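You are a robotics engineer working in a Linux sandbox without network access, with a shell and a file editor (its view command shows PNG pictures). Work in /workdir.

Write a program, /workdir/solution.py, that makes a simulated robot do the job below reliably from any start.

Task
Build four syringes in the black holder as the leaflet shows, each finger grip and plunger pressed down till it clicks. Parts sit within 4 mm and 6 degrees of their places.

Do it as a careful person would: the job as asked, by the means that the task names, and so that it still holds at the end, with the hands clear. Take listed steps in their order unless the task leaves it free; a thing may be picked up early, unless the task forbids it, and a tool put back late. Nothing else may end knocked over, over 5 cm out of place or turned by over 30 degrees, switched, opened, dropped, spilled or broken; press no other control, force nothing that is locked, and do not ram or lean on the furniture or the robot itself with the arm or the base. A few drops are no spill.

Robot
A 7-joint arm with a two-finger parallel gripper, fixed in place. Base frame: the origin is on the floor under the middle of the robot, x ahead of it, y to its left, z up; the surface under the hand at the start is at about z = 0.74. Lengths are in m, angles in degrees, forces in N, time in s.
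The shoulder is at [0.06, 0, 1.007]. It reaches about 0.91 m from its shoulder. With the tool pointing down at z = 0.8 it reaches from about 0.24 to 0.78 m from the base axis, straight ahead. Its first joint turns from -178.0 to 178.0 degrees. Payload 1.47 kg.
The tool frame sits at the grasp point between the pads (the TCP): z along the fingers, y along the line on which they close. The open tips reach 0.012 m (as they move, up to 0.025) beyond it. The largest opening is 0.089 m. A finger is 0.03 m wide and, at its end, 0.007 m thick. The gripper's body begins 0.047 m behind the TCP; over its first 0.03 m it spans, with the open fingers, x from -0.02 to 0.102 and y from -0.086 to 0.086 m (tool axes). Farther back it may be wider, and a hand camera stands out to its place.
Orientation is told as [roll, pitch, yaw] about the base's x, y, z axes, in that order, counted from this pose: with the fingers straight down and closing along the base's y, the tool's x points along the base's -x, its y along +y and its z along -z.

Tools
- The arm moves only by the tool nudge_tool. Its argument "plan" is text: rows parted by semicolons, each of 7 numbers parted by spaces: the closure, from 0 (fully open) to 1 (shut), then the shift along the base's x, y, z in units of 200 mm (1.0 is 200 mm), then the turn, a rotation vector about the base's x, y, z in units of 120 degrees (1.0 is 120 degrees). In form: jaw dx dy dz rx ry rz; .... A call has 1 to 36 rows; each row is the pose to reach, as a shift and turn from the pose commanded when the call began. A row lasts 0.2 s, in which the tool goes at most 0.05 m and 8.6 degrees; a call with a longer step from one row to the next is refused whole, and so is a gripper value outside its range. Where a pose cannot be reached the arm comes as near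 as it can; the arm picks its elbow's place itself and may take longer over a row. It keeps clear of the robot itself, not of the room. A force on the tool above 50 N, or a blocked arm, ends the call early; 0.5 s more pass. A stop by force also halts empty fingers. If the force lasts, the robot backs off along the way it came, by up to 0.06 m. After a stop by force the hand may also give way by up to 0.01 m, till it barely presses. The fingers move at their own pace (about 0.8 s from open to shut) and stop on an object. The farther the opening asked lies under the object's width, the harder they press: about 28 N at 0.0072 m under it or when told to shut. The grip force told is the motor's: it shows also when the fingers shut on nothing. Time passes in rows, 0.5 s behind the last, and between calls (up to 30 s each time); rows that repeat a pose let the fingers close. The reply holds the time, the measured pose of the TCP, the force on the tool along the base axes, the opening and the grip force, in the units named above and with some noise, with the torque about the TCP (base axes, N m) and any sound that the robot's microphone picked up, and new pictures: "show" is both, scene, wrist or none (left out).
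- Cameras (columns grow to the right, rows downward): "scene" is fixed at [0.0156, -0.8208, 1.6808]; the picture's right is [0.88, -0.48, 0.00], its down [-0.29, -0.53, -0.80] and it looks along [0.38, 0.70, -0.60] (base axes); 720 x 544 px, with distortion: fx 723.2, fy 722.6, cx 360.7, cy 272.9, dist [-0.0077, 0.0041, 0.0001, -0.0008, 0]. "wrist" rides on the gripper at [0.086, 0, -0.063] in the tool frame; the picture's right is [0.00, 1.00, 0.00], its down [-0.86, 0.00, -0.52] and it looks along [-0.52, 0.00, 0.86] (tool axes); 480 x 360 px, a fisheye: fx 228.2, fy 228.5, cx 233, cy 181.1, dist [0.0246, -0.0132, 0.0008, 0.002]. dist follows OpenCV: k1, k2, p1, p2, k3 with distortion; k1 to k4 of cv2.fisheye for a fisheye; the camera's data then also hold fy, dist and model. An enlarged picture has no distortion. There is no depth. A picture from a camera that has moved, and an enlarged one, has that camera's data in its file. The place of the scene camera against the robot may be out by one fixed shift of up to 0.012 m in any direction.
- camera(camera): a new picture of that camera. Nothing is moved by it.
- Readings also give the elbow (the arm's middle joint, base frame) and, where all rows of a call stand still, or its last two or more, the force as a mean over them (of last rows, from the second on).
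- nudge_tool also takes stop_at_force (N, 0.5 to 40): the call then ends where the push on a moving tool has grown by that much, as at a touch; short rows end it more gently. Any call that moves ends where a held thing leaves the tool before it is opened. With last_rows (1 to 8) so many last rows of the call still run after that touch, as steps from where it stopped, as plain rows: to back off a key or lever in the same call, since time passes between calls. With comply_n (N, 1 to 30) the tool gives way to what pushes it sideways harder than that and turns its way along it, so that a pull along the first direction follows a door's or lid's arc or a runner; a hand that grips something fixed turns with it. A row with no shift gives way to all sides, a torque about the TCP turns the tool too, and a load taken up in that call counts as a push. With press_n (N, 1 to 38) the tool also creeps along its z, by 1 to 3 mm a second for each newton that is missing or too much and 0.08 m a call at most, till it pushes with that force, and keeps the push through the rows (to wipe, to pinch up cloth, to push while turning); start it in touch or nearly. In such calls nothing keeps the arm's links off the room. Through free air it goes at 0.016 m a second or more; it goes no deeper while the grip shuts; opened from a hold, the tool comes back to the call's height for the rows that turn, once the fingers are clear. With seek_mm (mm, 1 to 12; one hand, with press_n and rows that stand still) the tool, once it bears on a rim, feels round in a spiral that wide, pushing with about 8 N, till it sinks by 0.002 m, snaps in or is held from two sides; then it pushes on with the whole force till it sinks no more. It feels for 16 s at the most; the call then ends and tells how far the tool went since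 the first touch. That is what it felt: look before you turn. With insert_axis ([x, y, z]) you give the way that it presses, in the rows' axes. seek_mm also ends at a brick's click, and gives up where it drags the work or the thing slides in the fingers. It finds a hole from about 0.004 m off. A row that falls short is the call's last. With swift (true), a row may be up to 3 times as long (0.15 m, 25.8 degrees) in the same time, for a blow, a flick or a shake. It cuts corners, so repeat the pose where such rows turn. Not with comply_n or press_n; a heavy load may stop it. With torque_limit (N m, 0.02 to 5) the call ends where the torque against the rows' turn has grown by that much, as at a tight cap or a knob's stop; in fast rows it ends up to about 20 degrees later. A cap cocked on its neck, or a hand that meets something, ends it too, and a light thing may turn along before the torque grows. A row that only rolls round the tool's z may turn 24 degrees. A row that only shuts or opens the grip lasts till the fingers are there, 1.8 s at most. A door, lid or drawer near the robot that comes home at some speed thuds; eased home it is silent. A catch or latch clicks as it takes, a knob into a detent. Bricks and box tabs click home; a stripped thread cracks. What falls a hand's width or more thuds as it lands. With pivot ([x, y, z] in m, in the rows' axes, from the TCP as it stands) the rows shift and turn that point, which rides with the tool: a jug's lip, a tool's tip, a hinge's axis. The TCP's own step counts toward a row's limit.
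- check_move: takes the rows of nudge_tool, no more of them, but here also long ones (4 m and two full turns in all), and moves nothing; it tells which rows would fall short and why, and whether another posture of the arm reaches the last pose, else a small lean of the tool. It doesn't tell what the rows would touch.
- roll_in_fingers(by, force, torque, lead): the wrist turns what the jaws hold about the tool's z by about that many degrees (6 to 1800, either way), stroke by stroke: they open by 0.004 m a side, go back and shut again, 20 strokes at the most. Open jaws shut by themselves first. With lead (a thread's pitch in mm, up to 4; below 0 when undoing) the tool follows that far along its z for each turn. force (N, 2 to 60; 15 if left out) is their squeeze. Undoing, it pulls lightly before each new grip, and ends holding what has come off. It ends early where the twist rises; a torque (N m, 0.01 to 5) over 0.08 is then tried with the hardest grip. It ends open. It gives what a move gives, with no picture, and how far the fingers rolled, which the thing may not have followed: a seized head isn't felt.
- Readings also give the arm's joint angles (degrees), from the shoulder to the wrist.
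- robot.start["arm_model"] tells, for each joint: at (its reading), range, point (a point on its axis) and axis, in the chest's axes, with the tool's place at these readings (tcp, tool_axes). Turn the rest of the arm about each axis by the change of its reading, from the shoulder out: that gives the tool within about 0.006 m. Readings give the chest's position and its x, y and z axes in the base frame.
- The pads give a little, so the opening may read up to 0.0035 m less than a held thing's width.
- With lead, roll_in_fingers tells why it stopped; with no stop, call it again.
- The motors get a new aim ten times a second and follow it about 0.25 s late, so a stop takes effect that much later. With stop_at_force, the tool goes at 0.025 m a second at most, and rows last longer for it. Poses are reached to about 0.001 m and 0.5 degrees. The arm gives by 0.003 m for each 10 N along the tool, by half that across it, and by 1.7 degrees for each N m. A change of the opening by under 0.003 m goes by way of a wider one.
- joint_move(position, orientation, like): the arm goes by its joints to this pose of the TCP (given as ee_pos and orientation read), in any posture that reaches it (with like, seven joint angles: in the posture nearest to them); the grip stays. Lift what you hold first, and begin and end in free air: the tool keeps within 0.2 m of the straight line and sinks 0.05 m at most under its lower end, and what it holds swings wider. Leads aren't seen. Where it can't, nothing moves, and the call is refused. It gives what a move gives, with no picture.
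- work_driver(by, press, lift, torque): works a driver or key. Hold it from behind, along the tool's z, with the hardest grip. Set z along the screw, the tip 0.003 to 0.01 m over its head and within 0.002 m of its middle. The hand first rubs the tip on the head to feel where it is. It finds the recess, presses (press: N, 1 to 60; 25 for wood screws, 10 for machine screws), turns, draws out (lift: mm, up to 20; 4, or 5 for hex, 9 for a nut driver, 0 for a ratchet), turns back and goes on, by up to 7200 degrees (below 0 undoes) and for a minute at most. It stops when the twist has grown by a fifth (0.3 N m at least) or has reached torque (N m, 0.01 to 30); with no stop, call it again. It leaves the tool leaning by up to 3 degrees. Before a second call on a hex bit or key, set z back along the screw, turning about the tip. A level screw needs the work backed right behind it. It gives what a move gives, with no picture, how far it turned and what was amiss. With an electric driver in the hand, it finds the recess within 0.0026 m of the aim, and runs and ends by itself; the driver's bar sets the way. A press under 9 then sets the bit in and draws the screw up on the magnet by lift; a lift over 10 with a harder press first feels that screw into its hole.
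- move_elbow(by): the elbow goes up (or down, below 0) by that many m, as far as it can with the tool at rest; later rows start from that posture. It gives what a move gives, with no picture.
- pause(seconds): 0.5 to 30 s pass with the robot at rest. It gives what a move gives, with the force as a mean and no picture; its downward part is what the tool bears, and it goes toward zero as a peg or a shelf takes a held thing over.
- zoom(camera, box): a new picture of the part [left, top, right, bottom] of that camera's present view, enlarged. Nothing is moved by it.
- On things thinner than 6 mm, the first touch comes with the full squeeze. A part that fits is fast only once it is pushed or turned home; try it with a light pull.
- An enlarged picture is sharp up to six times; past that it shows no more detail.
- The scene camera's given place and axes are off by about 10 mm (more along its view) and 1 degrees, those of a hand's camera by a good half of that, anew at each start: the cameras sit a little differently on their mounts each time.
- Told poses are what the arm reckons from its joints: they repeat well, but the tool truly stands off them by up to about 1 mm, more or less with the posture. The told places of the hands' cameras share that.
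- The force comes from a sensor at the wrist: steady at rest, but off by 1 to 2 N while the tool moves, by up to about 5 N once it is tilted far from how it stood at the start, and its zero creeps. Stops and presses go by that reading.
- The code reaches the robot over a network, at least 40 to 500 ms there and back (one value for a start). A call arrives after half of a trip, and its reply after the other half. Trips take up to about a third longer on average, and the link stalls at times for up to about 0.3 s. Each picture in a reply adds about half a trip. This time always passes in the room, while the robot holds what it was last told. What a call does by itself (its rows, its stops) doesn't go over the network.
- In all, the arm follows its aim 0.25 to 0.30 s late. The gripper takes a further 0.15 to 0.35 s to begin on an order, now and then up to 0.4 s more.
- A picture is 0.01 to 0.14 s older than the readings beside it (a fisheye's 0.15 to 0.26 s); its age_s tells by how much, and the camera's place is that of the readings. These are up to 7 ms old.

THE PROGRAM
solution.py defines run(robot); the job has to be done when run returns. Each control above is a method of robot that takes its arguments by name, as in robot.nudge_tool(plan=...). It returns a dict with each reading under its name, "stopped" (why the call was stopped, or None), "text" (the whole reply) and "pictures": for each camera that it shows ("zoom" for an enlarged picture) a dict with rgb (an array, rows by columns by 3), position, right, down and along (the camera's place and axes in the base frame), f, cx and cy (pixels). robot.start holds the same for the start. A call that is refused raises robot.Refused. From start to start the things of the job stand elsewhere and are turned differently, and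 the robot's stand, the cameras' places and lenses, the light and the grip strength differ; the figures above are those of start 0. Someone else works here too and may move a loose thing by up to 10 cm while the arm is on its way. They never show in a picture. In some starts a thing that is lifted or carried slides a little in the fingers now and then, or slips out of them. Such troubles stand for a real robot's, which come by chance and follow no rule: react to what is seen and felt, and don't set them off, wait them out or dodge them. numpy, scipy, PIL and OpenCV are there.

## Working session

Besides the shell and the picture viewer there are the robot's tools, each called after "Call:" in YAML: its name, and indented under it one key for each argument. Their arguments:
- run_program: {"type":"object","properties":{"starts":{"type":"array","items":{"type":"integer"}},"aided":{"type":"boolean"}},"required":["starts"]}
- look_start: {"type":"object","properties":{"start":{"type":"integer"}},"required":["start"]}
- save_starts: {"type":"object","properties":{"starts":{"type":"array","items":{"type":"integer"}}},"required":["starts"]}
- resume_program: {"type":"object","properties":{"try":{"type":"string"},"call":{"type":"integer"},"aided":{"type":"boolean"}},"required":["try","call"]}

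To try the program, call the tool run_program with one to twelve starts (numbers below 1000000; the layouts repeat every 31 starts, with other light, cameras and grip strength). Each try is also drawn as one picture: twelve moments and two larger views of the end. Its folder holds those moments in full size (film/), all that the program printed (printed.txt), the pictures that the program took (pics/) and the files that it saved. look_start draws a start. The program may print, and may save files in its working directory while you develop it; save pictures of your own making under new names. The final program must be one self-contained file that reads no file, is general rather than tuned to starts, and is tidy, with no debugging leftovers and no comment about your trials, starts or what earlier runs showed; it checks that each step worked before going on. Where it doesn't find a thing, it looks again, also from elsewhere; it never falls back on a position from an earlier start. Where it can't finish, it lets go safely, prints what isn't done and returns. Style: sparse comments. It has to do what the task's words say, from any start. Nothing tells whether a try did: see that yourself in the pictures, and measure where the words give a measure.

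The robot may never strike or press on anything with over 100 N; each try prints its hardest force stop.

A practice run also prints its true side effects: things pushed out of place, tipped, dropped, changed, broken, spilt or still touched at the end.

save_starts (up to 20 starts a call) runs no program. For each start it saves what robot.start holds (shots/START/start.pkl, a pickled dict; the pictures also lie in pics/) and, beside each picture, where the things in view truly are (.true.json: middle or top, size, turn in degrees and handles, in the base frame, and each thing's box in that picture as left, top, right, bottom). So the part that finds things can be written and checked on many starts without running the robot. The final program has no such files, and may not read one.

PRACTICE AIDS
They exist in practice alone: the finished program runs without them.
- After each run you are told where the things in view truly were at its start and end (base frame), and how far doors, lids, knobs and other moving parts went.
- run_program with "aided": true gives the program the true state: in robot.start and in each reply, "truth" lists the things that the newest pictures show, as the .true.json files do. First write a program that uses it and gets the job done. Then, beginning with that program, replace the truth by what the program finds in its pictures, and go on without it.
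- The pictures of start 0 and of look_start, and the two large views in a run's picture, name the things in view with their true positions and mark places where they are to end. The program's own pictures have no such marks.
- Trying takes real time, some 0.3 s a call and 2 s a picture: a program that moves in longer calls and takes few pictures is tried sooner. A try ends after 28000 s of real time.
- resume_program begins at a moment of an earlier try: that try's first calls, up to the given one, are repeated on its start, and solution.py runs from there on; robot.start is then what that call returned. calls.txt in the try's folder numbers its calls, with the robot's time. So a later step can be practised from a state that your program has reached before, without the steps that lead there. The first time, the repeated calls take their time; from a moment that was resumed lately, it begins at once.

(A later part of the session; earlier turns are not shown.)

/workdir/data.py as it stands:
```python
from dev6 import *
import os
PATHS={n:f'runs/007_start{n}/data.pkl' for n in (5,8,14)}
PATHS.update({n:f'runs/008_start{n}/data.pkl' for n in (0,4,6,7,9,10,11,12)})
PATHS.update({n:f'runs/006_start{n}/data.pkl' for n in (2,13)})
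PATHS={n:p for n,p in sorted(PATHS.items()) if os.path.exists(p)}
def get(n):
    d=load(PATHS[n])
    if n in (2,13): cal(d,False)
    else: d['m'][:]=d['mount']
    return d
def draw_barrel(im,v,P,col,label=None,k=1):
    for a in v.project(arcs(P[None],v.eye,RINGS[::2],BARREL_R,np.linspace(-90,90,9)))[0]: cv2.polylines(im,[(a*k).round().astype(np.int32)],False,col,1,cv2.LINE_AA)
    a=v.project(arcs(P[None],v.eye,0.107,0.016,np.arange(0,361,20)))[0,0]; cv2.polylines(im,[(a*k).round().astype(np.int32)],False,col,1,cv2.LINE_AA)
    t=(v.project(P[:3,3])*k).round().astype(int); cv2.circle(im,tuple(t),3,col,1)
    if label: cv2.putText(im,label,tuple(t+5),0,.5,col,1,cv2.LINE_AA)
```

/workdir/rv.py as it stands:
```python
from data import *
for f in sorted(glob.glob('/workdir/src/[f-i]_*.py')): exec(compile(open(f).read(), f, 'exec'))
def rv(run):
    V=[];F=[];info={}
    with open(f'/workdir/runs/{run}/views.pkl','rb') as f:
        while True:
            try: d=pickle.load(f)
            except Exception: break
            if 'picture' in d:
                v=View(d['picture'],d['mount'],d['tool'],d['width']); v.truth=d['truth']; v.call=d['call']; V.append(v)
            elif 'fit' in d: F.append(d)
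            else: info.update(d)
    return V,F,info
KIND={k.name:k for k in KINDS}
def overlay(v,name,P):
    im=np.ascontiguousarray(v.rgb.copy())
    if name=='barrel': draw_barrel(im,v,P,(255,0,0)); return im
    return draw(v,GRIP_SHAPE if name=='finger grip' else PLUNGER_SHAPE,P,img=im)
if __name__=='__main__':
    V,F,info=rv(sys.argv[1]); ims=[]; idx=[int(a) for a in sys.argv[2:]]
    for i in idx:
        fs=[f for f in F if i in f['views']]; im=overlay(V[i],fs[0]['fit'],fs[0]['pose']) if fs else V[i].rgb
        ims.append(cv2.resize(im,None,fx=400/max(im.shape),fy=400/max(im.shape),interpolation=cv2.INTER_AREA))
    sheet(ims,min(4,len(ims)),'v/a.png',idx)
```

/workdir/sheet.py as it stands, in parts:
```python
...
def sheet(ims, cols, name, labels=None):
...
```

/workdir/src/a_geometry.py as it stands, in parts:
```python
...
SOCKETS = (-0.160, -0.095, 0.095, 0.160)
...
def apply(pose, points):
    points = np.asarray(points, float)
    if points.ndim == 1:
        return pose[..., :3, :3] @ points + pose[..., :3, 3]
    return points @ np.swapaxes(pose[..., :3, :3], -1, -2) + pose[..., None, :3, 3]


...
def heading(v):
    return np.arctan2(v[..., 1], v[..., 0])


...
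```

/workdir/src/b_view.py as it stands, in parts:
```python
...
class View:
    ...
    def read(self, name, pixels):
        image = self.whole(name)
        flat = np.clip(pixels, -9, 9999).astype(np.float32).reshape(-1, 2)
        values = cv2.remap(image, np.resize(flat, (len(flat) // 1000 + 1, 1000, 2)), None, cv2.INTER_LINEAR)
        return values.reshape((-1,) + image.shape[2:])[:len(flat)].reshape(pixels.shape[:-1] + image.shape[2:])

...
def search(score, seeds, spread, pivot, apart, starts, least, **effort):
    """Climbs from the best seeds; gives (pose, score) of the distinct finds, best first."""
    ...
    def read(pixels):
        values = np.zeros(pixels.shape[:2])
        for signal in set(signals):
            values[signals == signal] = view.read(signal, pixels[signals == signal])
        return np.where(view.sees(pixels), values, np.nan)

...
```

```bash
cd /workdir && cat > dev23.py <<'E'
from rv import *
import re
for run in sys.argv[1:]:
    V,F,info=rv(run); H=info['holder']; print(run,'holder yaw',np.degrees(heading(H[:3,0])).round(1))
    last={}
    for i,v in enumerate(V):
        for t in v.truth:
            if t['name']=='finger grip' and abs(t['centre'][2]-0.855)<0.004:
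                y=round(float(apply(np.linalg.inv(H),np.array(t['centre']))[1]),2); y=min(SOCKETS,key=lambda s:abs(s-y))
                s=(round(t['yaw']),t['tilt'])
                if last.get(y,[(0,0)])[-1][1]!=s: last.setdefault(y,[]).append((v.call,s))
    for y,l in last.items(): print('  ',y,l)
    print('   seated',re.findall(r'\[(\d+) t=\d+\] SEATED (?:finger )?(\w+) (\S+)',open(f'runs/{run}/printed.txt').read())[4:])
E
python3 dev23.py 010_start5 010_start0 010_start4 010_start7 010_start6 010_start9 010_start14; grep -A14 "SEATED finger grip" runs/010_start5/printed.txt | grep -v "fit finger grip v.* 0.74" | cut -c1-150 | head -60
```

```text
010_start5 holder yaw 0.0
   -0.095 [(222, (-96, 0))]
   0.095 [(242, (-90, 1))]
   -0.16 [(262, (-90, 1)), (355, (-90, 0))]
   0.16 [(281, (-90, 0))]
   seated [('217', 'grip', '-0.095'), ('237', 'grip', '0.095'), ('256', 'grip', '-0.160'), ('278', 'grip', '0.160'), ('310', 'plunger', '0.160'), ('330', 'plunger', '-0.095'), ('350', 'plunger', '-0.160'), ('370', 'plunger', '0.095')]
010_start0 holder yaw -0.0
   -0.095 [(226, (90, 0))]
   -0.16 [(248, (90, 2)), (412, (87, 1))]
   0.16 [(268, (-90, 0))]
   0.095 [(338, (-89, 1)), (372, (-88, 1))]
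   seated [('221', 'grip', '-0.095'), ('243', 'grip', '-0.160'), ('262', 'grip', '0.160'), ('335', 'grip', '0.095'), ('367', 'plunger', '0.095'), ('387', 'plunger', '-0.095'), ('407', 'plunger', '-0.160'), ('427', 'plunger', '0.160')]
010_start4 holder yaw -0.1
   -0.16 [(206, (-90, 0))]
   0.095 [(256, (90, 0))]
   -0.095 [(276, (-90, 0))]
   0.16 [(294, (-88, 2)), (422, (-87, 1))]
   seated [('201', 'grip', '-0.160'), ('251', 'grip', '0.095'), ('270', 'grip', '-0.095'), ('291', 'grip', '0.160'), ('376', 'plunger', '-0.095'), ('396', 'plunger', '0.095'), ('417', 'plunger', '0.160'), ('437', 'plunger', '-0.160')]
010_start7 holder yaw -0.0
   0.095 [(235, (90, 0))]
   0.16 [(282, (-90, 0))]
   -0.16 [(301, (-86, 0)), (392, (-87, 0))]
   -0.095 [(318, (-90, 1)), (372, (-90, 0))]
   seated [('230', 'grip', '0.095'), ('276', 'grip', '0.160'), ('296', 'grip', '-0.160'), ('315', 'grip', '-0.095'), ('347', 'plunger', '0.160'), ('367', 'plunger', '-0.095'), ('387', 'plunger', '-0.160'), ('407', 'plunger', '0.095')]
010_start6 holder yaw -0.0
   0.095 [(226, (90, 0)), (375, (90, 1))]
   -0.16 [(246, (91, 1))]
   0.16 [(297, (91, 0)), (355, (90, 0))]
   -0.095 [(314, (-90, 0)), (395, (-92, 0))]
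   seated [('221', 'grip', '0.095'), ('241', 'grip', '-0.160'), ('292', 'grip', '0.160'), ('311', 'grip', '-0.095'), ('350', 'plunger', '0.160'), ('370', 'plunger', '0.095'), ('390', 'plunger', '-0.095'), ('410', 'plunger', '-0.160')]
010_start9 holder yaw 0.0
   -0.095 [(227, (-90, 0))]
   0.095 [(246, (90, 1)), (364, (90, 0))]
   -0.16 [(265, (90, 0)), (384, (91, 0))]
   0.16 [(309, (-90, 0))]
   seated [('222', 'grip', '-0.095'), ('241', 'grip', '0.095'), ('260', 'grip', '-0.160'), ('306', 'grip', '0.160'), ('339', 'plunger', '0.160'), ('359', 'plunger', '0.095'), ('379', 'plunger', '-0.160'), ('399', 'plunger', '-0.095')]
010_start14 holder yaw -45.0
   0.16 [(226, (45, 2)), (336, (45, 0))]
   -0.095 [(245, (-135, 0))]
   -0.16 [(264, (-135, 0))]
   0.095 [(281, (-135, 1)), (356, (-135, 0))]
   seated [('221', 'grip', '0.160'), ('240', 'grip', '-0.095'), ('259', 'grip', '-0.160'), ('278', 'grip', '0.095'), ('311', 'plunger', '-0.160'), ('331', 'plunger', '0.160'), ('351', 'plunger', '0.095'), ('371', 'plunger', '-0.095')]
[217 t=392] SEATED finger grip -0.095 off [-0.3 -0.   0.1] q [  4.   6.  -6. 116.  -5.  60. -61.]
[228 t=413] PICKED finger grip swing -0.0 roll 0.0 at [ 0.   0.  25.6] w 39/59 width 0.0389 q [ 24.  12.  14. 140.  -8.  29. 121.]
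[231 t=422]   fit finger grip v[64] ok q=0.97 [0.5376 0.1548 0.9289] tilt 1.0 err [1. 1. 1.] ttilt 1
[231 t=422]   in hand swing -1.0 roll -0.1 at [ 0.8  0.2 27.3] w 39/59
[231 t=422]   seated v[64] q=0.28 [0.5371 0.1545 0.8031] tilt 0.7 err [-1.  1.  2.] ttilt 0
[231 t=422]   mouth [-0.1  0.5  0. ]
[237 t=433] SEATED finger grip 0.095 off [0.  1.1 0.3] q [ 12.   8.   5. 114.   0.  58. -73.]
[248 t=451] PICKED finger grip swing -0.0 roll 0.0 at [ 0.   0.  25.6] w 39/59 width 0.0376 q [-11.  10. -16. 142.   5.  27. -23.]
[251 t=456]   fit finger grip v[67] ok q=0.87 [ 0.5367 -0.0995  0.9284] tilt 0.7 err [-0.  0.  1.] ttilt 0
[251 t=456]   in hand swing 0.0 roll -0.3 at [-1.3  0.2 27.3] w 39/59
[251 t=456]   seated v[67] q=0.25 [ 0.5379 -0.1016  0.803 ] tilt 0.7 err [-0.  0.  2.] ttilt 0
[251 t=456]   mouth [-0.  -1.2  0. ]
[256 t=465] SEATED finger grip -0.160 off [ 0.3 -1.7  1. ] q [ -5.   6.  -8. 116.   2.  58.  46.]
[268 t=487] PICKED finger grip swing -0.0 roll 0.0 at [-8.   0.  27.6] w 39/59 width 0.0389 q [  14.   36.   27.  105.  -21.   44. -108.]
[271 t=492]   fit finger grip v[70] ok q=0.90 [0.5381 0.2175 0.9298] tilt 1.5 err [0. 0. 1.] ttilt 1
[271 t=492]   in hand swing -1.7 roll 0.4 at [-9.5  0.2 28.5] w 39/59
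[271 t=492]   seated v[70] q=0.20 [0.5375 0.2188 0.8002] tilt 0.6 err [-0.  1. -2.] ttilt 2
[271 t=492]   mouth [-0.2 -0.8  0. ]
[278 t=505] SEATED finger grip 0.160 off [ 0.1 -0.   0.5] q [  6.  13.  21. 109.  -4.  58. -62.]
[281 t=510]   fit plunger v[71] ok q=1.00 [ 0.6493 -0.1977  0.8065] tilt 0.5 err [-2. -1. -0.] ttilt 0
[284 t=514]   fit plunger v[72] ok q=0.96 [ 0.6566 -0.2991  0.8056] tilt 0.4 err [-1. -2. -1.] ttilt 0
[287 t=517]   fit plunger v[73] ok q=0.93 [ 0.6536 -0.2471  0.8069] tilt 0.3 err [-1. -0. -0.] ttilt 0
[290 t=521]   fit plunger v[74] ok q=0.96 [ 0.6607 -0.3469  0.807 ] tilt 0.2 err [-1.  0. -0.] ttilt 0
[295 t=528]   fit plunger v[75] ok q=0.84 [ 0.6513 -0.1972  0.8064] tilt 0.5 err [ 0. -0. -1.] ttilt 0
[298 t=532]   fit plunger v[76] ok q=0.88 [ 0.6512 -0.1967  0.8072] tilt 0.3 err [0. 0. 0.] ttilt 0
[301 t=537] PICKED plunger swing -0.0 roll 0.0 at [  0.    0.  120.4] w 25/45 width 0.0248 q [ -27.   35.   12.   84.   -7.   62. -111.]
[304 t=544]   fit plunger v[77] ok q=0.98 [0.5374 0.2195 0.9576] tilt 0.6 err [0. 1. 2.] ttilt 0
[304 t=544]   in hand swing -0.4 roll 0.3 at [ -0.5  -0.7 118.4] w 25/45
[304 t=544]   fit finger grip v[77] ok q=0.84 [0.5371 0.2186 0.8539] tilt 0.6 err [-1.  1. -1.] ttilt 0
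[304 t=544]   mouth [-0.7 -0.5  0. ]
[310 t=558] SEATED plunger 0.160 off [0.5 0.2 2. ] q [ 10.  12.  16. 107.  -4.  62.   6.]
[315 t=567]   fit plunger v[78] ok q=0.82 [ 0.6575 -0.2961  0.8075] tilt 0.3 err [-0.  1.  0.] ttilt 0
[318 t=572]   fit plunger v[79] ok q=0.60 [ 0.6575 -0.2959  0.8076] tilt 0.2 err [-1.  1.  1.] ttilt 0
```

```bash
cd /workdir && grep -E "^(## |20[0-9] |21[0-9] )" runs/010_start5/calls.log | awk '/^200 /{p=1} p{print} /^219 /{exit}' | cut -c1-200; echo;  awk '/^286 /{p=1} p{print} /^297 /{exit}' runs/010_start7/calls.log | cut -c1-200; cat > dev24.py <<'E'
from rv import *
for run,idx in (('010_start5',(60,61)),('010_start7',(81,84))):
    V,F,info=rv(run)
    for f in F:
        if f['fit']=='finger grip' and f['views'][0] in idx:
            v=V[f['views'][0]]; t=min([t for t in v.truth if t['name']=='finger grip'],key=lambda t:np.linalg.norm(t['centre']-f['pose'][:3,3]))
            print(run,f['views'],np.degrees(heading(f['pose'][:3,0])).round(1),t['yaw'],np.degrees(heading((np.linalg.inv(v.tool)@f['pose'])[:3,0])).round(1))
E
python3 dev24.py
```

```text
200 nudge_tool 3 {'stop_at_force': 8} 362.3 [0.6552, 0.1367, 0.7726] [-0.8, 0.6, 135.3] [0.0, 0.1, -0.5] 0.0376 [21.6, 40.6, -10.4, 93.4, 9.4, 45.9, 51.9] None None
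## PICKED finger grip swing -0.0 roll 0.0 at [ 0.   0.  25.6] w 39/59 width 0.0376 q [ 22.  41. -10.  93.   9.  46.  52.]
201 nudge_tool 22 {} 367.4 [0.538, 0.1538, 0.9512] [-0.3, 0.2, -122.0] [0.1, 0.1, -0.1] 0.0376 [16.0, 7.0, 1.7, 111.2, 0.1, 61.9, -40.3] None None
202 pause  {'seconds': 0.5} 368.4 [0.5381, 0.1538, 0.9511] [-0.3, 0.2, -122.0] [0.3, -0.1, -0.1] 0.0376 [16.0, 7.0, 1.7, 111.2, 0.1, 61.9, -40.3] None None
203 zoom  {'camera': 'wrist', 'box': [142, 123, 320, 301]} None None None None None None None None
##   fit finger grip v[60] ok q=0.99 [0.5383 0.1553 0.9282] tilt 2.2 err [0. 0. 1.] ttilt 2
##   in hand swing -2.2 roll 0.5 at [ 1.1 -0.6 27.9] w 39/59
##   seated v[60] q=0.18 [0.5365 0.152  0.8025] tilt 1.3 err [-2. -1.  0.] ttilt 0
##   mouth [-2.  -3.1  0. ]
204 nudge_tool 7 {} 370.7 [0.5349, 0.1487, 0.8873] [0.8, 1.9, -120.1] [0.0, 0.1, -0.1] 0.0376 [15.4, 9.3, 1.8, 119.9, 0.5, 48.8, -43.0] None None
205 nudge_tool 12 {'stop_at_force': 4} 372.5 [0.5359, 0.149, 0.8829] [0.8, 2.2, -120.1] [0.3, 0.4, 0.7] 0.0376 [15.3, 9.7, 1.9, 120.1, 0.7, 48.0, -43.3] None stopped in row 6: the force on the tool ch
206 nudge_tool 9 {'stop_at_force': 7} 374.4 [0.5356, 0.1494, 0.8816] [0.5, 2.4, -120.0] [0.1, 0.2, 0.4] 0.0373 [15.1, 9.8, 2.0, 120.3, 1.3, 47.8, -43.9] None stopped in row 6: the force on the tool ch
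207 nudge_tool 8 {'stop_at_force': 11} 376.5 [0.5366, 0.1493, 0.8809] [0.8, 2.4, -119.9] [0.1, -0.1, 0.8] 0.0373 [15.1, 9.9, 2.0, 120.3, 1.0, 47.5, -43.7] None stopped in row 8: the force on the tool 
208 nudge_tool 4 {'stop_at_force': 10} 377.9 [0.5364, 0.1492, 0.8929] [0.8, 2.4, -119.9] [0.1, -0.2, -0.1] 0.0373 [15.0, 8.8, 2.1, 119.5, 1.0, 49.3, -43.6] None None
209 pause  {'seconds': 0.5} 379.0 [0.5363, 0.1492, 0.8928] [0.8, 2.4, -119.9] [0.3, 0.0, -0.1] 0.0373 [15.0, 8.8, 2.1, 119.6, 1.0, 49.3, -43.6] None None
210 nudge_tool 12 {} 382.0 [0.5373, -0.0378, 0.9531] [0.7, 2.0, -120.3] [0.0, -0.1, -0.1] 0.0373 [2.5, 1.5, -7.7, 117.8, 2.0, 59.2, -65.9] None None
211 pause  {'seconds': 0.5} 383.1 [0.5373, -0.0376, 0.953] [0.6, 2.0, -120.3] [0.1, -0.2, -0.2] 0.0373 [2.5, 1.5, -7.7, 117.9, 2.0, 59.2, -65.9] None None
212 zoom  {'camera': 'wrist', 'box': [144, 124, 317, 298]} None None None None None None None None
##   fit finger grip v[61] ok q=1.00 [ 0.538  -0.0364  0.9295] tilt 7.5 err [ 0. -0.  0.] ttilt 9
##   in hand swing 5.5 roll 0.6 at [ 1.1 -0.3 28.5] w 39/59
##   seated v[61] q=0.19 [ 0.5379 -0.0355  0.8022] tilt 0.6 err [-0.  2.  1.] ttilt 0
##   mouth [-0.5  0.1  0. ]
213 nudge_tool 7 {} 385.3 [0.538, -0.0344, 0.8883] [0.4, -5.4, -117.9] [0.4, 0.0, -0.5] 0.0373 [4.2, 8.6, -6.6, 119.9, -5.0, 53.7, -61.4] None None
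214 nudge_tool 12 {'stop_at_force': 4} 387.7 [0.5384, -0.0346, 0.8792] [0.3, -5.4, -117.9] [0.0, 0.1, 0.6] 0.036 [4.2, 9.4, -6.5, 120.4, -5.0, 52.4, -61.3] snap stopped in row 9: the force on the tool
215 nudge_tool 3 {} 389.5 [0.5384, -0.0346, 0.8792] [0.3, -5.4, -117.9] [0.0, 0.2, 0.0] 0.0491 [4.2, 9.4, -6.5, 120.4, -5.0, 52.4, -61.3] None None
216 nudge_tool 6 {} 391.3 [0.5403, -0.0308, 0.9296] [0.4, -5.4, -117.9] [0.0, 0.2, -0.4] 0.0491 [4.4, 5.9, -6.2, 116.0, -5.0, 60.3, -61.3] None None
217 pause  {'seconds': 0.5} 392.4 [0.5402, -0.0308, 0.9293] [0.3, -5.4, -117.9] [-0.1, 0.3, -0.2] 0.0491 [4.4, 5.9, -6.2, 116.0, -5.0, 60.3, -61.3] None None
## SEATED finger grip -0.095 off [-0.3 -0.   0.1] q [  4.   6.  -6. 116.  -5.  60. -61.]
218 nudge_tool 3 {} 394.1 [0.5402, -0.0308, 0.9294] [0.3, -5.4, -117.9] [-0.1, 0.2, -0.2] 0.0592 [4.4, 5.9, -6.2, 116.0, -5.0, 60.3, -61.3] None None
219 nudge_tool 36 {} 401.9 [0.3856, 0.2552, 0.9218] [0.4, -1.0, 103.5] [0.2, 0.0, -0.1] 0.0592 [22.7, -7.8, 14.5, 133.0, 3.7, 54.5, 111.5] None None

286 nudge_tool 2 {'stop_at_force': 4} 516.6 [0.4115, -0.0467, 0.7671] [-0.8, 1.3, 88.1] [-0.3, -0.5, -0.3] 0.0587 [-27.8, 3.3, 19.9, 153.6, -6.2, 22.4, 89.7] None None
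287 nudge_tool 3 {} 518.5 [0.4119, -0.0463, 0.7676] [-0.9, 1.3, 88.0] [-0.4, -0.6, -0.1] 0.0374 [-27.7, 3.2, 19.9, 153.6, -6.2, 22.4, 89.8] None None
288 nudge_tool 3 {'stop_at_force': 8} 519.8 [0.4122, -0.0465, 0.7724] [-0.9, 1.3, 88.0] [-0.3, -0.4, -0.6] 0.0374 [-27.7, 2.2, 20.1, 153.5, -5.0, 23.4, 88.9] None None
## PICKED finger grip swing -0.0 roll 0.0 at [ 0.   0.  25.6] w 39/59 width 0.0374 q [-28.   2.  20. 154.  -5.  23.  89.]
289 nudge_tool 31 {} 526.8 [0.5366, -0.0016, 0.9514] [0.1, 0.1, -106.3] [-0.3, -0.6, -0.7] 0.0371 [-9.1, 2.2, 9.0, 117.1, -0.3, 60.6, -73.7] None None
290 pause  {'seconds': 0.5} 527.9 [0.5366, -0.0016, 0.9514] [0.1, 0.1, -106.3] [-0.3, -0.6, -0.5] 0.0371 [-9.1, 2.2, 9.0, 117.1, -0.3, 60.6, -73.7] None None
291 zoom  {'camera': 'wrist', 'box': [130, 128, 307, 306]} None None None None None None None None
##   fit finger grip v[81] ok q=0.98 [ 0.5362 -0.0027  0.9297] tilt 1.9 err [-1. -1.  1.] ttilt 2
##   in hand swing -1.8 roll -0.8 at [-1.4 -0.  26.7] w 39/59
##   seated v[81] q=0.28 [ 0.5374 -0.0011  0.8032] tilt 0.5 err [-1.  1.  1.] ttilt 1
##   mouth [0.2 0.4 0. ]
292 nudge_tool 7 {} 530.4 [0.5374, -0.0014, 0.8862] [-0.7, 1.8, -106.3] [-0.5, -0.4, -0.1] 0.0371 [-9.3, 7.2, 8.7, 122.4, 1.1, 50.7, -75.2] None None
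293 nudge_tool 12 {'stop_at_force': 4} 532.4 [0.5378, -0.0015, 0.8807] [-0.8, 1.8, -106.3] [-1.2, -0.4, -0.5] 0.0371 [-9.3, 7.9, 8.6, 122.6, 1.0, 49.9, -75.2] snap stopped in row 7: the force on the t
294 nudge_tool 3 {} 534.1 [0.5379, -0.0016, 0.8809] [-0.8, 1.8, -106.3] [-0.2, -0.6, -0.5] 0.0493 [-9.3, 7.9, 8.6, 122.5, 1.0, 50.0, -75.2] None None
295 nudge_tool 6 {} 536.0 [0.5371, -0.0027, 0.9313] [-0.8, 1.8, -106.3] [0.0, -0.5, -0.7] 0.0493 [-9.5, 3.8, 8.5, 118.5, 1.6, 58.0, -75.6] None None
296 pause  {'seconds': 0.5} 537.2 [0.5372, -0.0026, 0.9311] [-0.8, 1.8, -106.3] [-0.1, -0.5, -0.5] 0.0493 [-9.5, 3.9, 8.5, 118.5, 1.6, 58.0, -75.6] None None
## SEATED finger grip -0.160 off [ 0.5 -0.2  3.2] q [-10.   4.   8. 119.   2.  58. -76.]
297 nudge_tool 3 {} 539.0 [0.5372, -0.0026, 0.9312] [-0.8, 1.8, -106.3] [-0.1, -0.4, -0.6] 0.059 [-9.5, 3.9, 8.5, 118.5, 1.6, 58.0, -75.6] None None
010_start5 [60] -91.9 -91.0 149.9
010_start5 [61] -92.0 -92.0 151.9
010_start7 [81] -89.8 -90.0 163.5
010_start7 [84] 89.4 -91.0 -31.9
```

```bash
cd /workdir && cut -c1-170 runs/010_start13/printed.txt | head -48; cat dev20.py | head -40; python3 rv.py 010_start13 33 34 35 36
```

```text
[21 t=38] holder [0.539  0.1081 0.7401] 0.1 mount [-5.3  1.9  4.   0.4  5.  -3.5  0.4]
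[54 t=80] noted barrel: [0.44  0.273 0.794] [0.594 0.157 0.754] [0.443 0.389 0.793] [0.521 0.215 0.791] [ 0.911 -0.087  0.757] [0.808 0.594 0.776] [ 0.903 -0.029  0.757]
[54 t=80] noted finger grip: [0.423 0.118 0.745] [0.644 0.059 0.745] [ 0.413 -0.036  0.741] [0.406 0.033 0.745]
[54 t=80] noted plunger: [ 0.551 -0.151  0.806] [ 0.558 -0.302  0.806] [ 0.557 -0.203  0.806] [ 0.557 -0.251  0.806] [ 0.59  -0.263  0.751] [ 0.579 -0.194  0.75 ] [ 0.618
[60 t=104]   fit barrel v[31, 32] ok q=0.83 [0.4399 0.2733 0.7929] tilt 0.1 err [ 1.  0. -0.] ttilt 0
[66 t=116]   fit barrel v[33, 34] ok q=0.87 [0.5942 0.1581 0.7527] tilt 87.6 err [ 1.  0. -0.] ttilt 88
[72 t=128]   fit barrel v[35, 36] ok q=0.97 [0.443  0.3893 0.7932] tilt 0.0 err [1. 0. 0.] ttilt 0
[78 t=139]   fit barrel v[37, 38] ok q=0.34 [0.515  0.2175 0.7868] tilt 14.2 err [ -2.  -7. -14.] ttilt 12
[83 t=149]   fit barrel v[39] ok q=0.83 [0.4395 0.2731 0.7938] tilt 0.3 err [1. 0. 1.] ttilt 0
[86 t=154]   fit barrel v[40] ok q=0.97 [0.4394 0.2738 0.794 ] tilt 0.1 err [0. 1. 1.] ttilt 0
[89 t=159] PICKED barrel swing -0.0 roll 0.0 at [  0.    0.  117.1] w 32/52 width 0.0290 q [-18.  13.  55. 126. -15.  47. -61.]
[93 t=167]   fit barrel v[41] ok q=0.84 [0.5401 0.0144 0.8973] tilt 1.0 err [2. 0. 0.] ttilt 1
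[93 t=167]   in hand swing -0.1 roll 0.8 at [  0.9  -1.8 117.3] w 32/52
[93 t=167]   mouth [0. 0. 0.]
[99 t=180] SEATED barrel -0.095 off [0.2 0.3 0.2] q [-38.   6.  41. 120.  -6.  55.   2.]
[104 t=192]   fit barrel v[42] ok q=0.82 [0.4433 0.3887 0.7938] tilt 0.3 err [ 1. -0.  1.] ttilt 0
[107 t=196]   fit barrel v[43] ok q=0.95 [0.4433 0.3885 0.794 ] tilt 0.3 err [ 1. -0.  1.] ttilt 0
[110 t=201] PICKED barrel swing -0.0 roll 0.0 at [  0.    0.  117.1] w 32/52 width 0.0311 q [ 10.  26.  40. 107. -21.  54. 132.]
[114 t=210]   fit barrel v[44] ok q=0.86 [ 0.5393 -0.0517  0.8976] tilt 0.6 err [ 1. -1.  1.] ttilt 1
[114 t=210]   in hand swing 0.1 roll -0.5 at [  0.4  -0.  117. ] w 32/52
[114 t=210]   mouth [0. 0. 0.]
[120 t=223] SEATED barrel -0.160 off [ 0.7 -0.8  0.1] q [-32.   6.  26. 120.  -2.  55.  53.]
[125 t=265]   fit barrel v[45] ok q=0.96 [0.5937 0.1584 0.7525] tilt 87.4 err [ 1.  0. -0.] ttilt 88
[128 t=270]   fit barrel v[46] ok q=0.99 [0.5936 0.1585 0.7525] tilt 87.4 err [ 1.  0. -0.] ttilt 88
[131 t=275] PICKED barrel swing 60.0 roll 0.0 at [86.4  0.  68.3] w 32/46 width 0.0297 q [ -36.   48.   45.  100.   -7.   50. -101.]
[135 t=284]   fit barrel v[47] ok q=0.72 [0.5383 0.267  0.8972] tilt 1.9 err [ 0. -1. -1.] ttilt 1
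[135 t=284]   in hand swing 60.3 roll 1.9 at [86.3 -2.9 68.9] w 32/46
[135 t=284]   mouth [0. 0. 0.]
[141 t=298] SEATED barrel 0.160 off [-1.1 -0.5 -0.4] q [ 28.  43.  39.  93. -73. 102. -37.]
barrel: no barrel can be reached
barrel: no barrel can be reached
barrel: no barrel can be reached
barrel: no barrel can be reached
barrel: no barrel can be reached
barrel: no barrel can be reached
barrel: no barrel can be reached
barrel: no barrel can be reached
barrel: no barrel can be reached
barrel: no barrel can be reached
barrel: no barrel can be reached
barrel: no barrel can be reached
[153 t=672] CRASH Traceback (most recent call last):
  File "solution.py", line 1684, in run
    try: _run(rec)
         ~~~~^^^^^
  File "solution.py", line 1617, in run
    Builder(robot).build()
    ~~~~~~~~~~~~~~~~~~~~^^
# offline planner test on the collected layouts
from data import *
for f in sorted(glob.glob('/workdir/src/[f-i]_*.py')): exec(compile(open(f).read(), f, 'exec'))
from dev13 import tpose
class R: pass
def setup(n):
    d=get(n); r=R(); r.start=d['start']; b=Builder(r); b.holder=frame(d['holder'][:3,3],turn(heading(d['holder'][:3,0])*Z)); holder=b.holder
    b.fixtures['walls']=[Solid(holder, (0.57, 0, 0.5), (0.1, 1, 0.5), 0.01), Solid(holder, (0, 0.78, 0.5), (1, 0.1, 0.5), 0.01)]
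    b.fixtures["holder"] = [Solid(b.holder, PLATE / 2 * Z, (0.036, 0.187, PLATE / 2), 0.001)] + [Solid(b.holder, (0, y, SOCKET_TOP / 2), (SOCKET_R, SOCKET_TOP / 2), 0.002) for y in SOCKETS]
    b.note_furniture([d['V'](w) for w,f in d['survey']])
    for t in d['truth']:
        c=np.array(t['centre'])
        if t['name']=='finger grip': p=Grip(frame(c-0.005*Z,turn(np.radians(t['yaw'])*Z)))
        elif t['name']=='plunger': p=Plunger(frame(c-0.055*Z))
        elif t['name']=='glass barrel':
            if t['tilt']<3: p=Barrel(frame(c-MIDDLE))
            else:
                V=[d['V'](q) for u,q in d['close'] if u['centre']==t['centre']] or [d['V'](f) for w,f in d['survey'] if f]
                F=find_barrels(V,0.74,lambda P:np.linalg.norm((P-c)[:,:2],axis=1)<0.06,40000,15) or [(frame(c,axes_along((-0.69,0.38,0.616)))@frame(-MIDDLE),0)]
                p=Barrel(F[0][0])
        else: continue
        p.sure=True
        if not b.known(p): b.loose.append(p)
    return b
if __name__=='__main__':
  for n in [int(a) for a in sys.argv[1:]]:
    b=setup(n); H=np.linalg.inv(b.holder); pickle.dump((b.holder,[(p.name,p.pose) for p in b.loose]),open(f'v/parts{n}.pkl','wb'))
    print(n,'cramped',[b.cramped(g) for g in b.loose_of(Grip)])
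    for kind in KINDS:
        o=[]
        while b.loose_of(kind) and b.missing(kind):
            t0=time.time()
            for p in sorted(b.loose_of(kind), key=lambda part: -round(part.pose[2, 2])):
                h=b.plan_pick(p)
                if h is not None: break
            if h is None:
                h=next(b.picks(p),None); b.loose.remove(p)
                if h:
                    for k,pose in enumerate(itertools.islice(b.free_places(p,h),25)):
                        if b.plan_pick(kind(pose)): break
```

```bash
cd /workdir && python3 - <<'E'
from rv import *
V,F,info=rv('010_start13')
f=[f for f in F if 37 in f['views']][0]
print([t for t in V[37].truth if t['name']=='glass barrel'])
ims=[V[37].rgb,overlay(V[37],'barrel',f['pose']),V[38].rgb,overlay(V[38],'barrel',f['pose'])]
sheet([cv2.resize(i,(400,400),interpolation=cv2.INTER_AREA) for i in ims],4,'v/a.png',[37,37,38,38])
E
```

```text
[{'name': 'glass barrel', 'centre': [0.442, 0.389, 0.793], 'size': [0.032, 0.032, 0.107], 'yaw': -174.0, 'tilt': 0, 'foot_top_z': [0.74, 0.847]}, {'name': 'glass barrel', 'centre': [0.439, 0.273, 0.793], 'size': [0.032, 0.032, 0.107], 'yaw': 175.0, 'tilt': 0, 'foot_top_z': [0.74, 0.847]}, {'name': 'glass barrel', 'centre': [0.517, 0.224, 0.801], 'size': [0.032, 0.032, 0.107], 'yaw': 118.0, 'tilt': 12, 'foot_top_z': [0.744, 0.858]}, {'name': 'glass barrel', 'centre': [0.593, 0.158, 0.753], 'size': [0.032, 0.032, 0.107], 'yaw': 23.0, 'tilt': 88, 'foot_top_z': [0.729, 0.776]}]
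```

View /workdir/v/a.png

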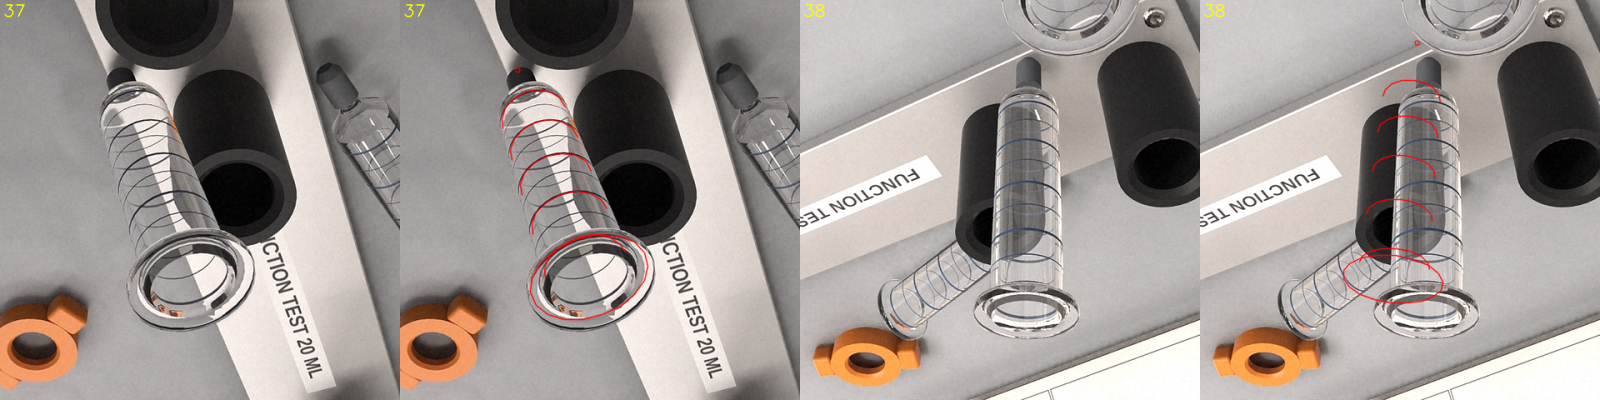

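```bash
cd /workdir && python3 - <<'E'
import re,glob,numpy as np,collections
R=collections.defaultdict(list)
for f in glob.glob('runs/010_*/printed.txt')+['runs/009_start8/printed.txt']:
    L=open(f).read().split('\n')
    for i,l in enumerate(L):
        m=re.search(r'fit (.+) v\[(.*?)\] (ok|NO) q=([\d.]+) \[.*?\] tilt ([\d.]+) err \[(.*?)\] ttilt (\d+)',l)
        if not m: continue
        e=np.linalg.norm([float(x) for x in m[6].split()]); hand='in hand' in L[i+1]
        R[m[1],'hand' if hand else 'two' if ',' in m[2] else 'one'].append((float(m[4]),round(e),m[3],f[14:-12]+':'+m[2]))
for k,v in R.items():
    v.sort(); print(k,len(v),'median q',v[len(v)//2][0]); print('   low',v[:7]); print('   bad',[x for x in v if x[1]>3 and x[2]=='ok'])
E
```

```text
('barrel', 'two') 48 median q 0.81
   low [(0.34, 16, 'ok', '13:37, 38'), (0.4, 15, 'ok', '5:31, 32'), (0.44, 4, 'ok', '2:37, 38'), (0.55, 2, 'ok', '7:35, 36'), (0.64, 2, 'ok', '4:33, 34'), (0.66, 2, 'ok', '7:33, 34'), (0.69, 2, 'ok', '7:31, 32')]
   bad [(0.34, 16, 'ok', '13:37, 38'), (0.4, 15, 'ok', '5:31, 32'), (0.44, 4, 'ok', '2:37, 38')]
('barrel', 'one') 93 median q 0.8
   low [(0.3, 2, 'ok', '5:42'), (0.34, 1, 'ok', '6:42'), (0.34, 1, 'ok', '6:45'), (0.36, 2, 'ok', '4:45'), (0.46, 1, 'ok', '14:49'), (0.59, 2, 'ok', '5:45'), (0.62, 3, 'ok', '5:39')]
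   bad [(0.77, 4, 'ok', '5:40'), (0.79, 4, 'ok', '7:49'), (0.89, 4, 'ok', '14:52')]
('barrel', 'hand') 48 median q 0.73
   low [(0.5, 14, 'ok', '8:52'), (0.53, 2, 'ok', '6:44'), (0.56, 2, 'ok', '4:47'), (0.57, 2, 'ok', '5:53'), (0.58, 2, 'ok', '5:44'), (0.6, 2, 'ok', '6:47'), (0.6, 9, 'ok', '8:41')]
   bad [(0.5, 14, 'ok', '8:52'), (0.6, 9, 'ok', '8:41'), (0.63, 6, 'ok', '8:48'), (0.64, 8, 'ok', '8:51')]
('finger grip', 'one') 193 median q 0.99
   low [(0.0, 53, 'NO', '7:59'), (0.0, 63, 'NO', '2:103'), (0.0, 75, 'NO', '6:67'), (0.0, 95, 'NO', '4:59'), (0.0, 97, 'NO', '10:56'), (0.04, 54, 'NO', '8:68'), (0.05, 63, 'NO', '2:106')]
   bad []
('finger grip', 'hand') 62 median q 0.94
   low [(0.55, 5, 'ok', '0:78'), (0.8, 1, 'ok', '2:65'), (0.8, 3, 'ok', '10:95'), (0.82, 1, 'ok', '6:86'), (0.84, 1, 'ok', '10:83'), (0.84, 1, 'ok', '9:72'), (0.84, 2, 'ok', '14:67')]
   bad [(0.55, 5, 'ok', '0:78')]
('plunger', 'one') 114 median q 0.91
   low [(0.05, 65, 'NO', '4:93'), (0.07, 129, 'NO', '4:95'), (0.11, 81, 'NO', '6:91'), (0.11, 91, 'NO', '4:89'), (0.17, 90, 'NO', '4:86'), (0.19, 68, 'NO', '4:91'), (0.59, 2, 'ok', '7:90')]
   bad [(0.73, 5, 'ok', '14:79'), (0.91, 4, 'ok', '14:82'), (0.99, 4, 'ok', '7:85')]
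('plunger', 'hand') 46 median q 0.97
   low [(0.66, 22, 'ok', '2:105'), (0.73, 22, 'ok', '2:103'), (0.73, 23, 'ok', '2:104'), (0.75, 9, 'ok', '2:100'), (0.77, 15, 'ok', '2:108'), (0.77, 18, 'ok', '2:102'), (0.78, 2, 'ok', '7:100')]
   bad [(0.66, 22, 'ok', '2:105'), (0.73, 22, 'ok', '2:103'), (0.73, 23, 'ok', '2:104'), (0.75, 9, 'ok', '2:100'), (0.77, 15, 'ok', '2:108'), (0.77, 18, 'ok', '2:102'), (0.78, 17, 'ok', '2:106'), (0.81, 9, 'ok', '2:101'), (0.82, 9, 'ok', '2:99'), (0.82, 15, 'ok', '2:107'), (0.86, 11, 'ok', '2:109'), (0.88, 7, 'ok', '2:93'), (0.88, 9, 'ok', '2:110'), (0.94, 6, 'ok', '6:104')]
('plunger', 'two') 6 median q 0.08
   low [(0.06, 81, 'NO', '6:91, 92'), (0.06, 129, 'NO', '4:95, 96'), (0.08, 65, 'NO', '4:93, 94'), (0.08, 68, 'NO', '4:91, 92'), (0.1, 91, 'NO', '4:89, 90'), (0.11, 90, 'NO', '4:86, 87')]
   bad []
```

```bash
cd /workdir && grep -E "plunger" runs/010_start4/printed.txt | cut -c1-260 | head -22; grep -E "plunger" runs/010_start6/printed.txt | cut -c1-260 | head -9; sed -n '/t=/p' runs/010_start0/printed.txt | awk '/v\[71\]/{p=1} p{print} /SEATED finger grip 0.095/{exit}' | cut -c1-170
```

```text
[56 t=91] noted plunger: [ 0.719 -0.083  0.806] [ 0.721 -0.137  0.806] [ 0.788 -0.243  0.751] [ 0.714 -0.237  0.806] [ 0.791 -0.186  0.751] [ 0.756 -0.184  0.751] [ 0.744 -0.239  0.75 ] [ 0.833 -0.25   0.751]
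[294 t=572]   fit plunger v[84] ok q=0.86 [ 0.7206 -0.0851  0.8074] tilt 0.2 err [-0. -1.  0.] ttilt 0
[297 t=577]   fit plunger v[85] ok q=0.93 [ 0.7192 -0.1354  0.807 ] tilt 0.3 err [-1. -1. -0.] ttilt 0
[300 t=581]   fit plunger v[86] NO q=0.17 [ 0.7861 -0.2429  0.7508] tilt 88.8 err [ 70.  -9. -56.] ttilt 0
[304 t=593]   fit plunger v[86, 87] NO q=0.11 [ 0.7861 -0.2429  0.7508] tilt 88.8 err [ 70.  -9. -56.] ttilt 0
[307 t=597]   fit plunger v[88] ok q=0.96 [ 0.7159 -0.2341  0.8069] tilt 0.3 err [-0. -0. -0.] ttilt 0
[310 t=601]   fit plunger v[89] NO q=0.11 [ 0.7898 -0.1859  0.7507] tilt 88.9 err [ 72.  -2. -56.] ttilt 0
[314 t=614]   fit plunger v[89, 90] NO q=0.10 [ 0.7898 -0.1859  0.7507] tilt 88.9 err [ 72.  -2. -56.] ttilt 0
[317 t=618]   fit plunger v[91] NO q=0.19 [ 0.7573 -0.1844  0.7509] tilt 88.1 err [ 39.  -0. -56.] ttilt 0
[321 t=630]   fit plunger v[91, 92] NO q=0.08 [ 0.7573 -0.1844  0.7509] tilt 88.1 err [ 39.  -0. -56.] ttilt 0
[324 t=634]   fit plunger v[93] NO q=0.05 [ 0.7458 -0.2392  0.7503] tilt 90.2 err [ 30.  -5. -57.] ttilt 0
[328 t=645]   fit plunger v[93, 94] NO q=0.08 [ 0.7458 -0.2392  0.7503] tilt 90.2 err [ 30.  -5. -57.] ttilt 0
[331 t=650]   fit plunger v[95] NO q=0.07 [ 0.8315 -0.2498  0.7511] tilt 87.4 err [115. -16. -56.] ttilt 0
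[335 t=662]   fit plunger v[95, 96] NO q=0.06 [ 0.8315 -0.2498  0.7511] tilt 87.4 err [115. -16. -56.] ttilt 0
[351 t=697] noted plunger: [ 0.721 -0.085  0.806]* [ 0.719 -0.135  0.805]* [ 0.716 -0.234  0.805]* [ 0.714 -0.183  0.806] [ 0.789 -0.178  0.751] [ 0.743 -0.182  0.751] [ 0.787 -0.253  0.75 ] [ 0.691 -0.146  0.806] [ 0.742 -0.236  0.751] [ 0.83  -0.102  0.75 ] 
[355 t=712]   fit plunger v[102] ok q=0.93 [ 0.717  -0.1842  0.8072] tilt 0.2 err [-1. -0.  0.] ttilt 0
[361 t=726]   fit plunger v[103] ok q=0.88 [ 0.721  -0.0845  0.8072] tilt 0.2 err [-0. -0.  0.] ttilt 0
[364 t=731]   fit plunger v[104] ok q=0.88 [ 0.7208 -0.085   0.8069] tilt 0.4 err [-0. -1. -0.] ttilt 0
[367 t=736] PICKED plunger swing -0.0 roll 0.0 at [  0.    0.  120.4] w 25/45 width 0.0244 q [  -6.   45.   -1.   67.    1.   68. -100.]
[370 t=744]   fit plunger v[105] ok q=0.99 [0.5367 0.0615 0.9546] tilt 0.6 err [-1. -1. -0.] ttilt 0
[376 t=759] SEATED plunger -0.095 off [ 0.6 -0.2 -0.7] q [ 13.   4.  -6. 116.   1.  61.  19.]
[381 t=770]   fit plunger v[106] ok q=0.90 [ 0.7191 -0.135   0.8069] tilt 0.6 err [-1. -1. -0.] ttilt 0
[54 t=81] noted plunger: [ 0.653 -0.2    0.805] [ 0.778 -0.336  0.75 ] [ 0.677 -0.243  0.805] [ 0.695 -0.288  0.805] [ 0.718 -0.331  0.805] [ 0.744 -0.29   0.752] [ 0.836 -0.342  0.751] [ 0.713 -0.289  0.751]
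[314 t=590]   fit plunger v[90] ok q=0.81 [ 0.6499 -0.1992  0.8065] tilt 0.1 err [-0. -0. -0.] ttilt 0
[317 t=595]   fit plunger v[91] NO q=0.11 [ 0.7792 -0.3358  0.7498] tilt 90.3 err [ 58.  -4. -57.] ttilt 0
[321 t=607]   fit plunger v[91, 92] NO q=0.06 [ 0.7792 -0.3358  0.7498] tilt 90.3 err [ 58.  -4. -57.] ttilt 0
[324 t=611]   fit plunger v[93] ok q=0.76 [ 0.6748 -0.2448  0.8065] tilt 0.4 err [ 2. -1. -1.] ttilt 0
[327 t=615]   fit plunger v[94] ok q=0.95 [ 0.6978 -0.2891  0.8059] tilt 0.2 err [ 1. -1. -1.] ttilt 0
[330 t=619]   fit plunger v[95] ok q=0.91 [ 0.7215 -0.331   0.8066] tilt 0.1 err [ 1.  1. -0.] ttilt 0
[335 t=630]   fit plunger v[96] ok q=0.86 [ 0.6501 -0.1996  0.8061] tilt 0.3 err [ 0. -1. -1.] ttilt 0
[338 t=635]   fit plunger v[97] ok q=0.71 [ 0.6491 -0.1987  0.8062] tilt 0.2 err [-1.  0. -1.] ttilt 0
[278 t=497]   fit finger grip v[71] ok q=0.97 [0.5375 0.1561 0.9292] tilt 0.4 err [-0.  1.  0.] ttilt 1
[278 t=497]   in hand swing -0.4 roll 0.0 at [-1.7  0.8 26. ] w 39/59
[278 t=497]   seated v[71] q=0.19 [0.5371 0.1572 0.8007] tilt 2.5 err [-1.  4. -0.] ttilt 0
[278 t=497]   mouth [-3.5  4.1  0. ]
[287 t=511]   fit finger grip v[72] ok q=0.97 [0.5388 0.1546 0.9292] tilt 11.2 err [-0.  2.  0.] ttilt 11
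[287 t=511]   in hand swing 10.9 roll 0.8 at [-0.8  0.8 26.4] w 39/59
[287 t=511]   seated v[72] q=0.24 [0.538  0.1576 0.7996] tilt 2.4 err [-0.  5. -1.] ttilt 0
[287 t=511]   mouth [-1.4  5.4  0. ]
[296 t=525]   fit finger grip v[73] NO q=0.38 [0.5379 0.1541 0.929 ] tilt 0.3 err [-0.  1. -1.] ttilt 12
[300 t=529]   fit finger grip v[74] NO q=0.42 [0.5392 0.1545 0.9302] tilt 0.3 err [-1.  1. -1.] ttilt 12
[304 t=533]   fit finger grip v[75] NO q=0.41 [0.5386 0.1541 0.9302] tilt 0.3 err [-0.  1.  0.] ttilt 12
[309 t=543]   fit finger grip v[76] NO q=0.54 [0.5384 0.1544 0.9297] tilt 0.2 err [ 1. -1. -0.] ttilt 12
[314 t=553]   fit finger grip v[77] NO q=0.42 [0.5386 0.1549 0.9295] tilt 0.2 err [-0.  2. -1.] ttilt 12
[319 t=563]   fit finger grip v[78] ok q=0.55 [0.5362 0.1547 0.9347] tilt 0.4 err [-1. -0.  5.] ttilt 12
[319 t=563]   in hand swing 10.9 roll 0.6 at [-1.4 -1.6 21.4] w 39/59
[319 t=563]   seated v[78] q=0.56 [0.5386 0.1552 0.8027] tilt 0.8 err [1. 2. 2.] ttilt 0
[319 t=563]   mouth [-0.1  1.6  0. ]
[329 t=582]   fit finger grip v[79] ok q=0.88 [0.5352 0.1545 0.9271] tilt 4.6 err [-1.  2.  0.] ttilt 5
[329 t=582]   in hand swing 7.0 roll 3.3 at [-1.2  0.7 24.6] w 39/59
[329 t=582]   seated v[79] q=0.27 [0.5381 0.1551 0.7994] tilt 1.7 err [ 0.  2. -2.] ttilt 0
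[329 t=582]   mouth [-1.8  1.7  0. ]
[335 t=593] SEATED finger grip 0.095 off [-1.1  1.5  0.5] q [ 15.  10.  -1. 112.   9.  60. 100.]
```

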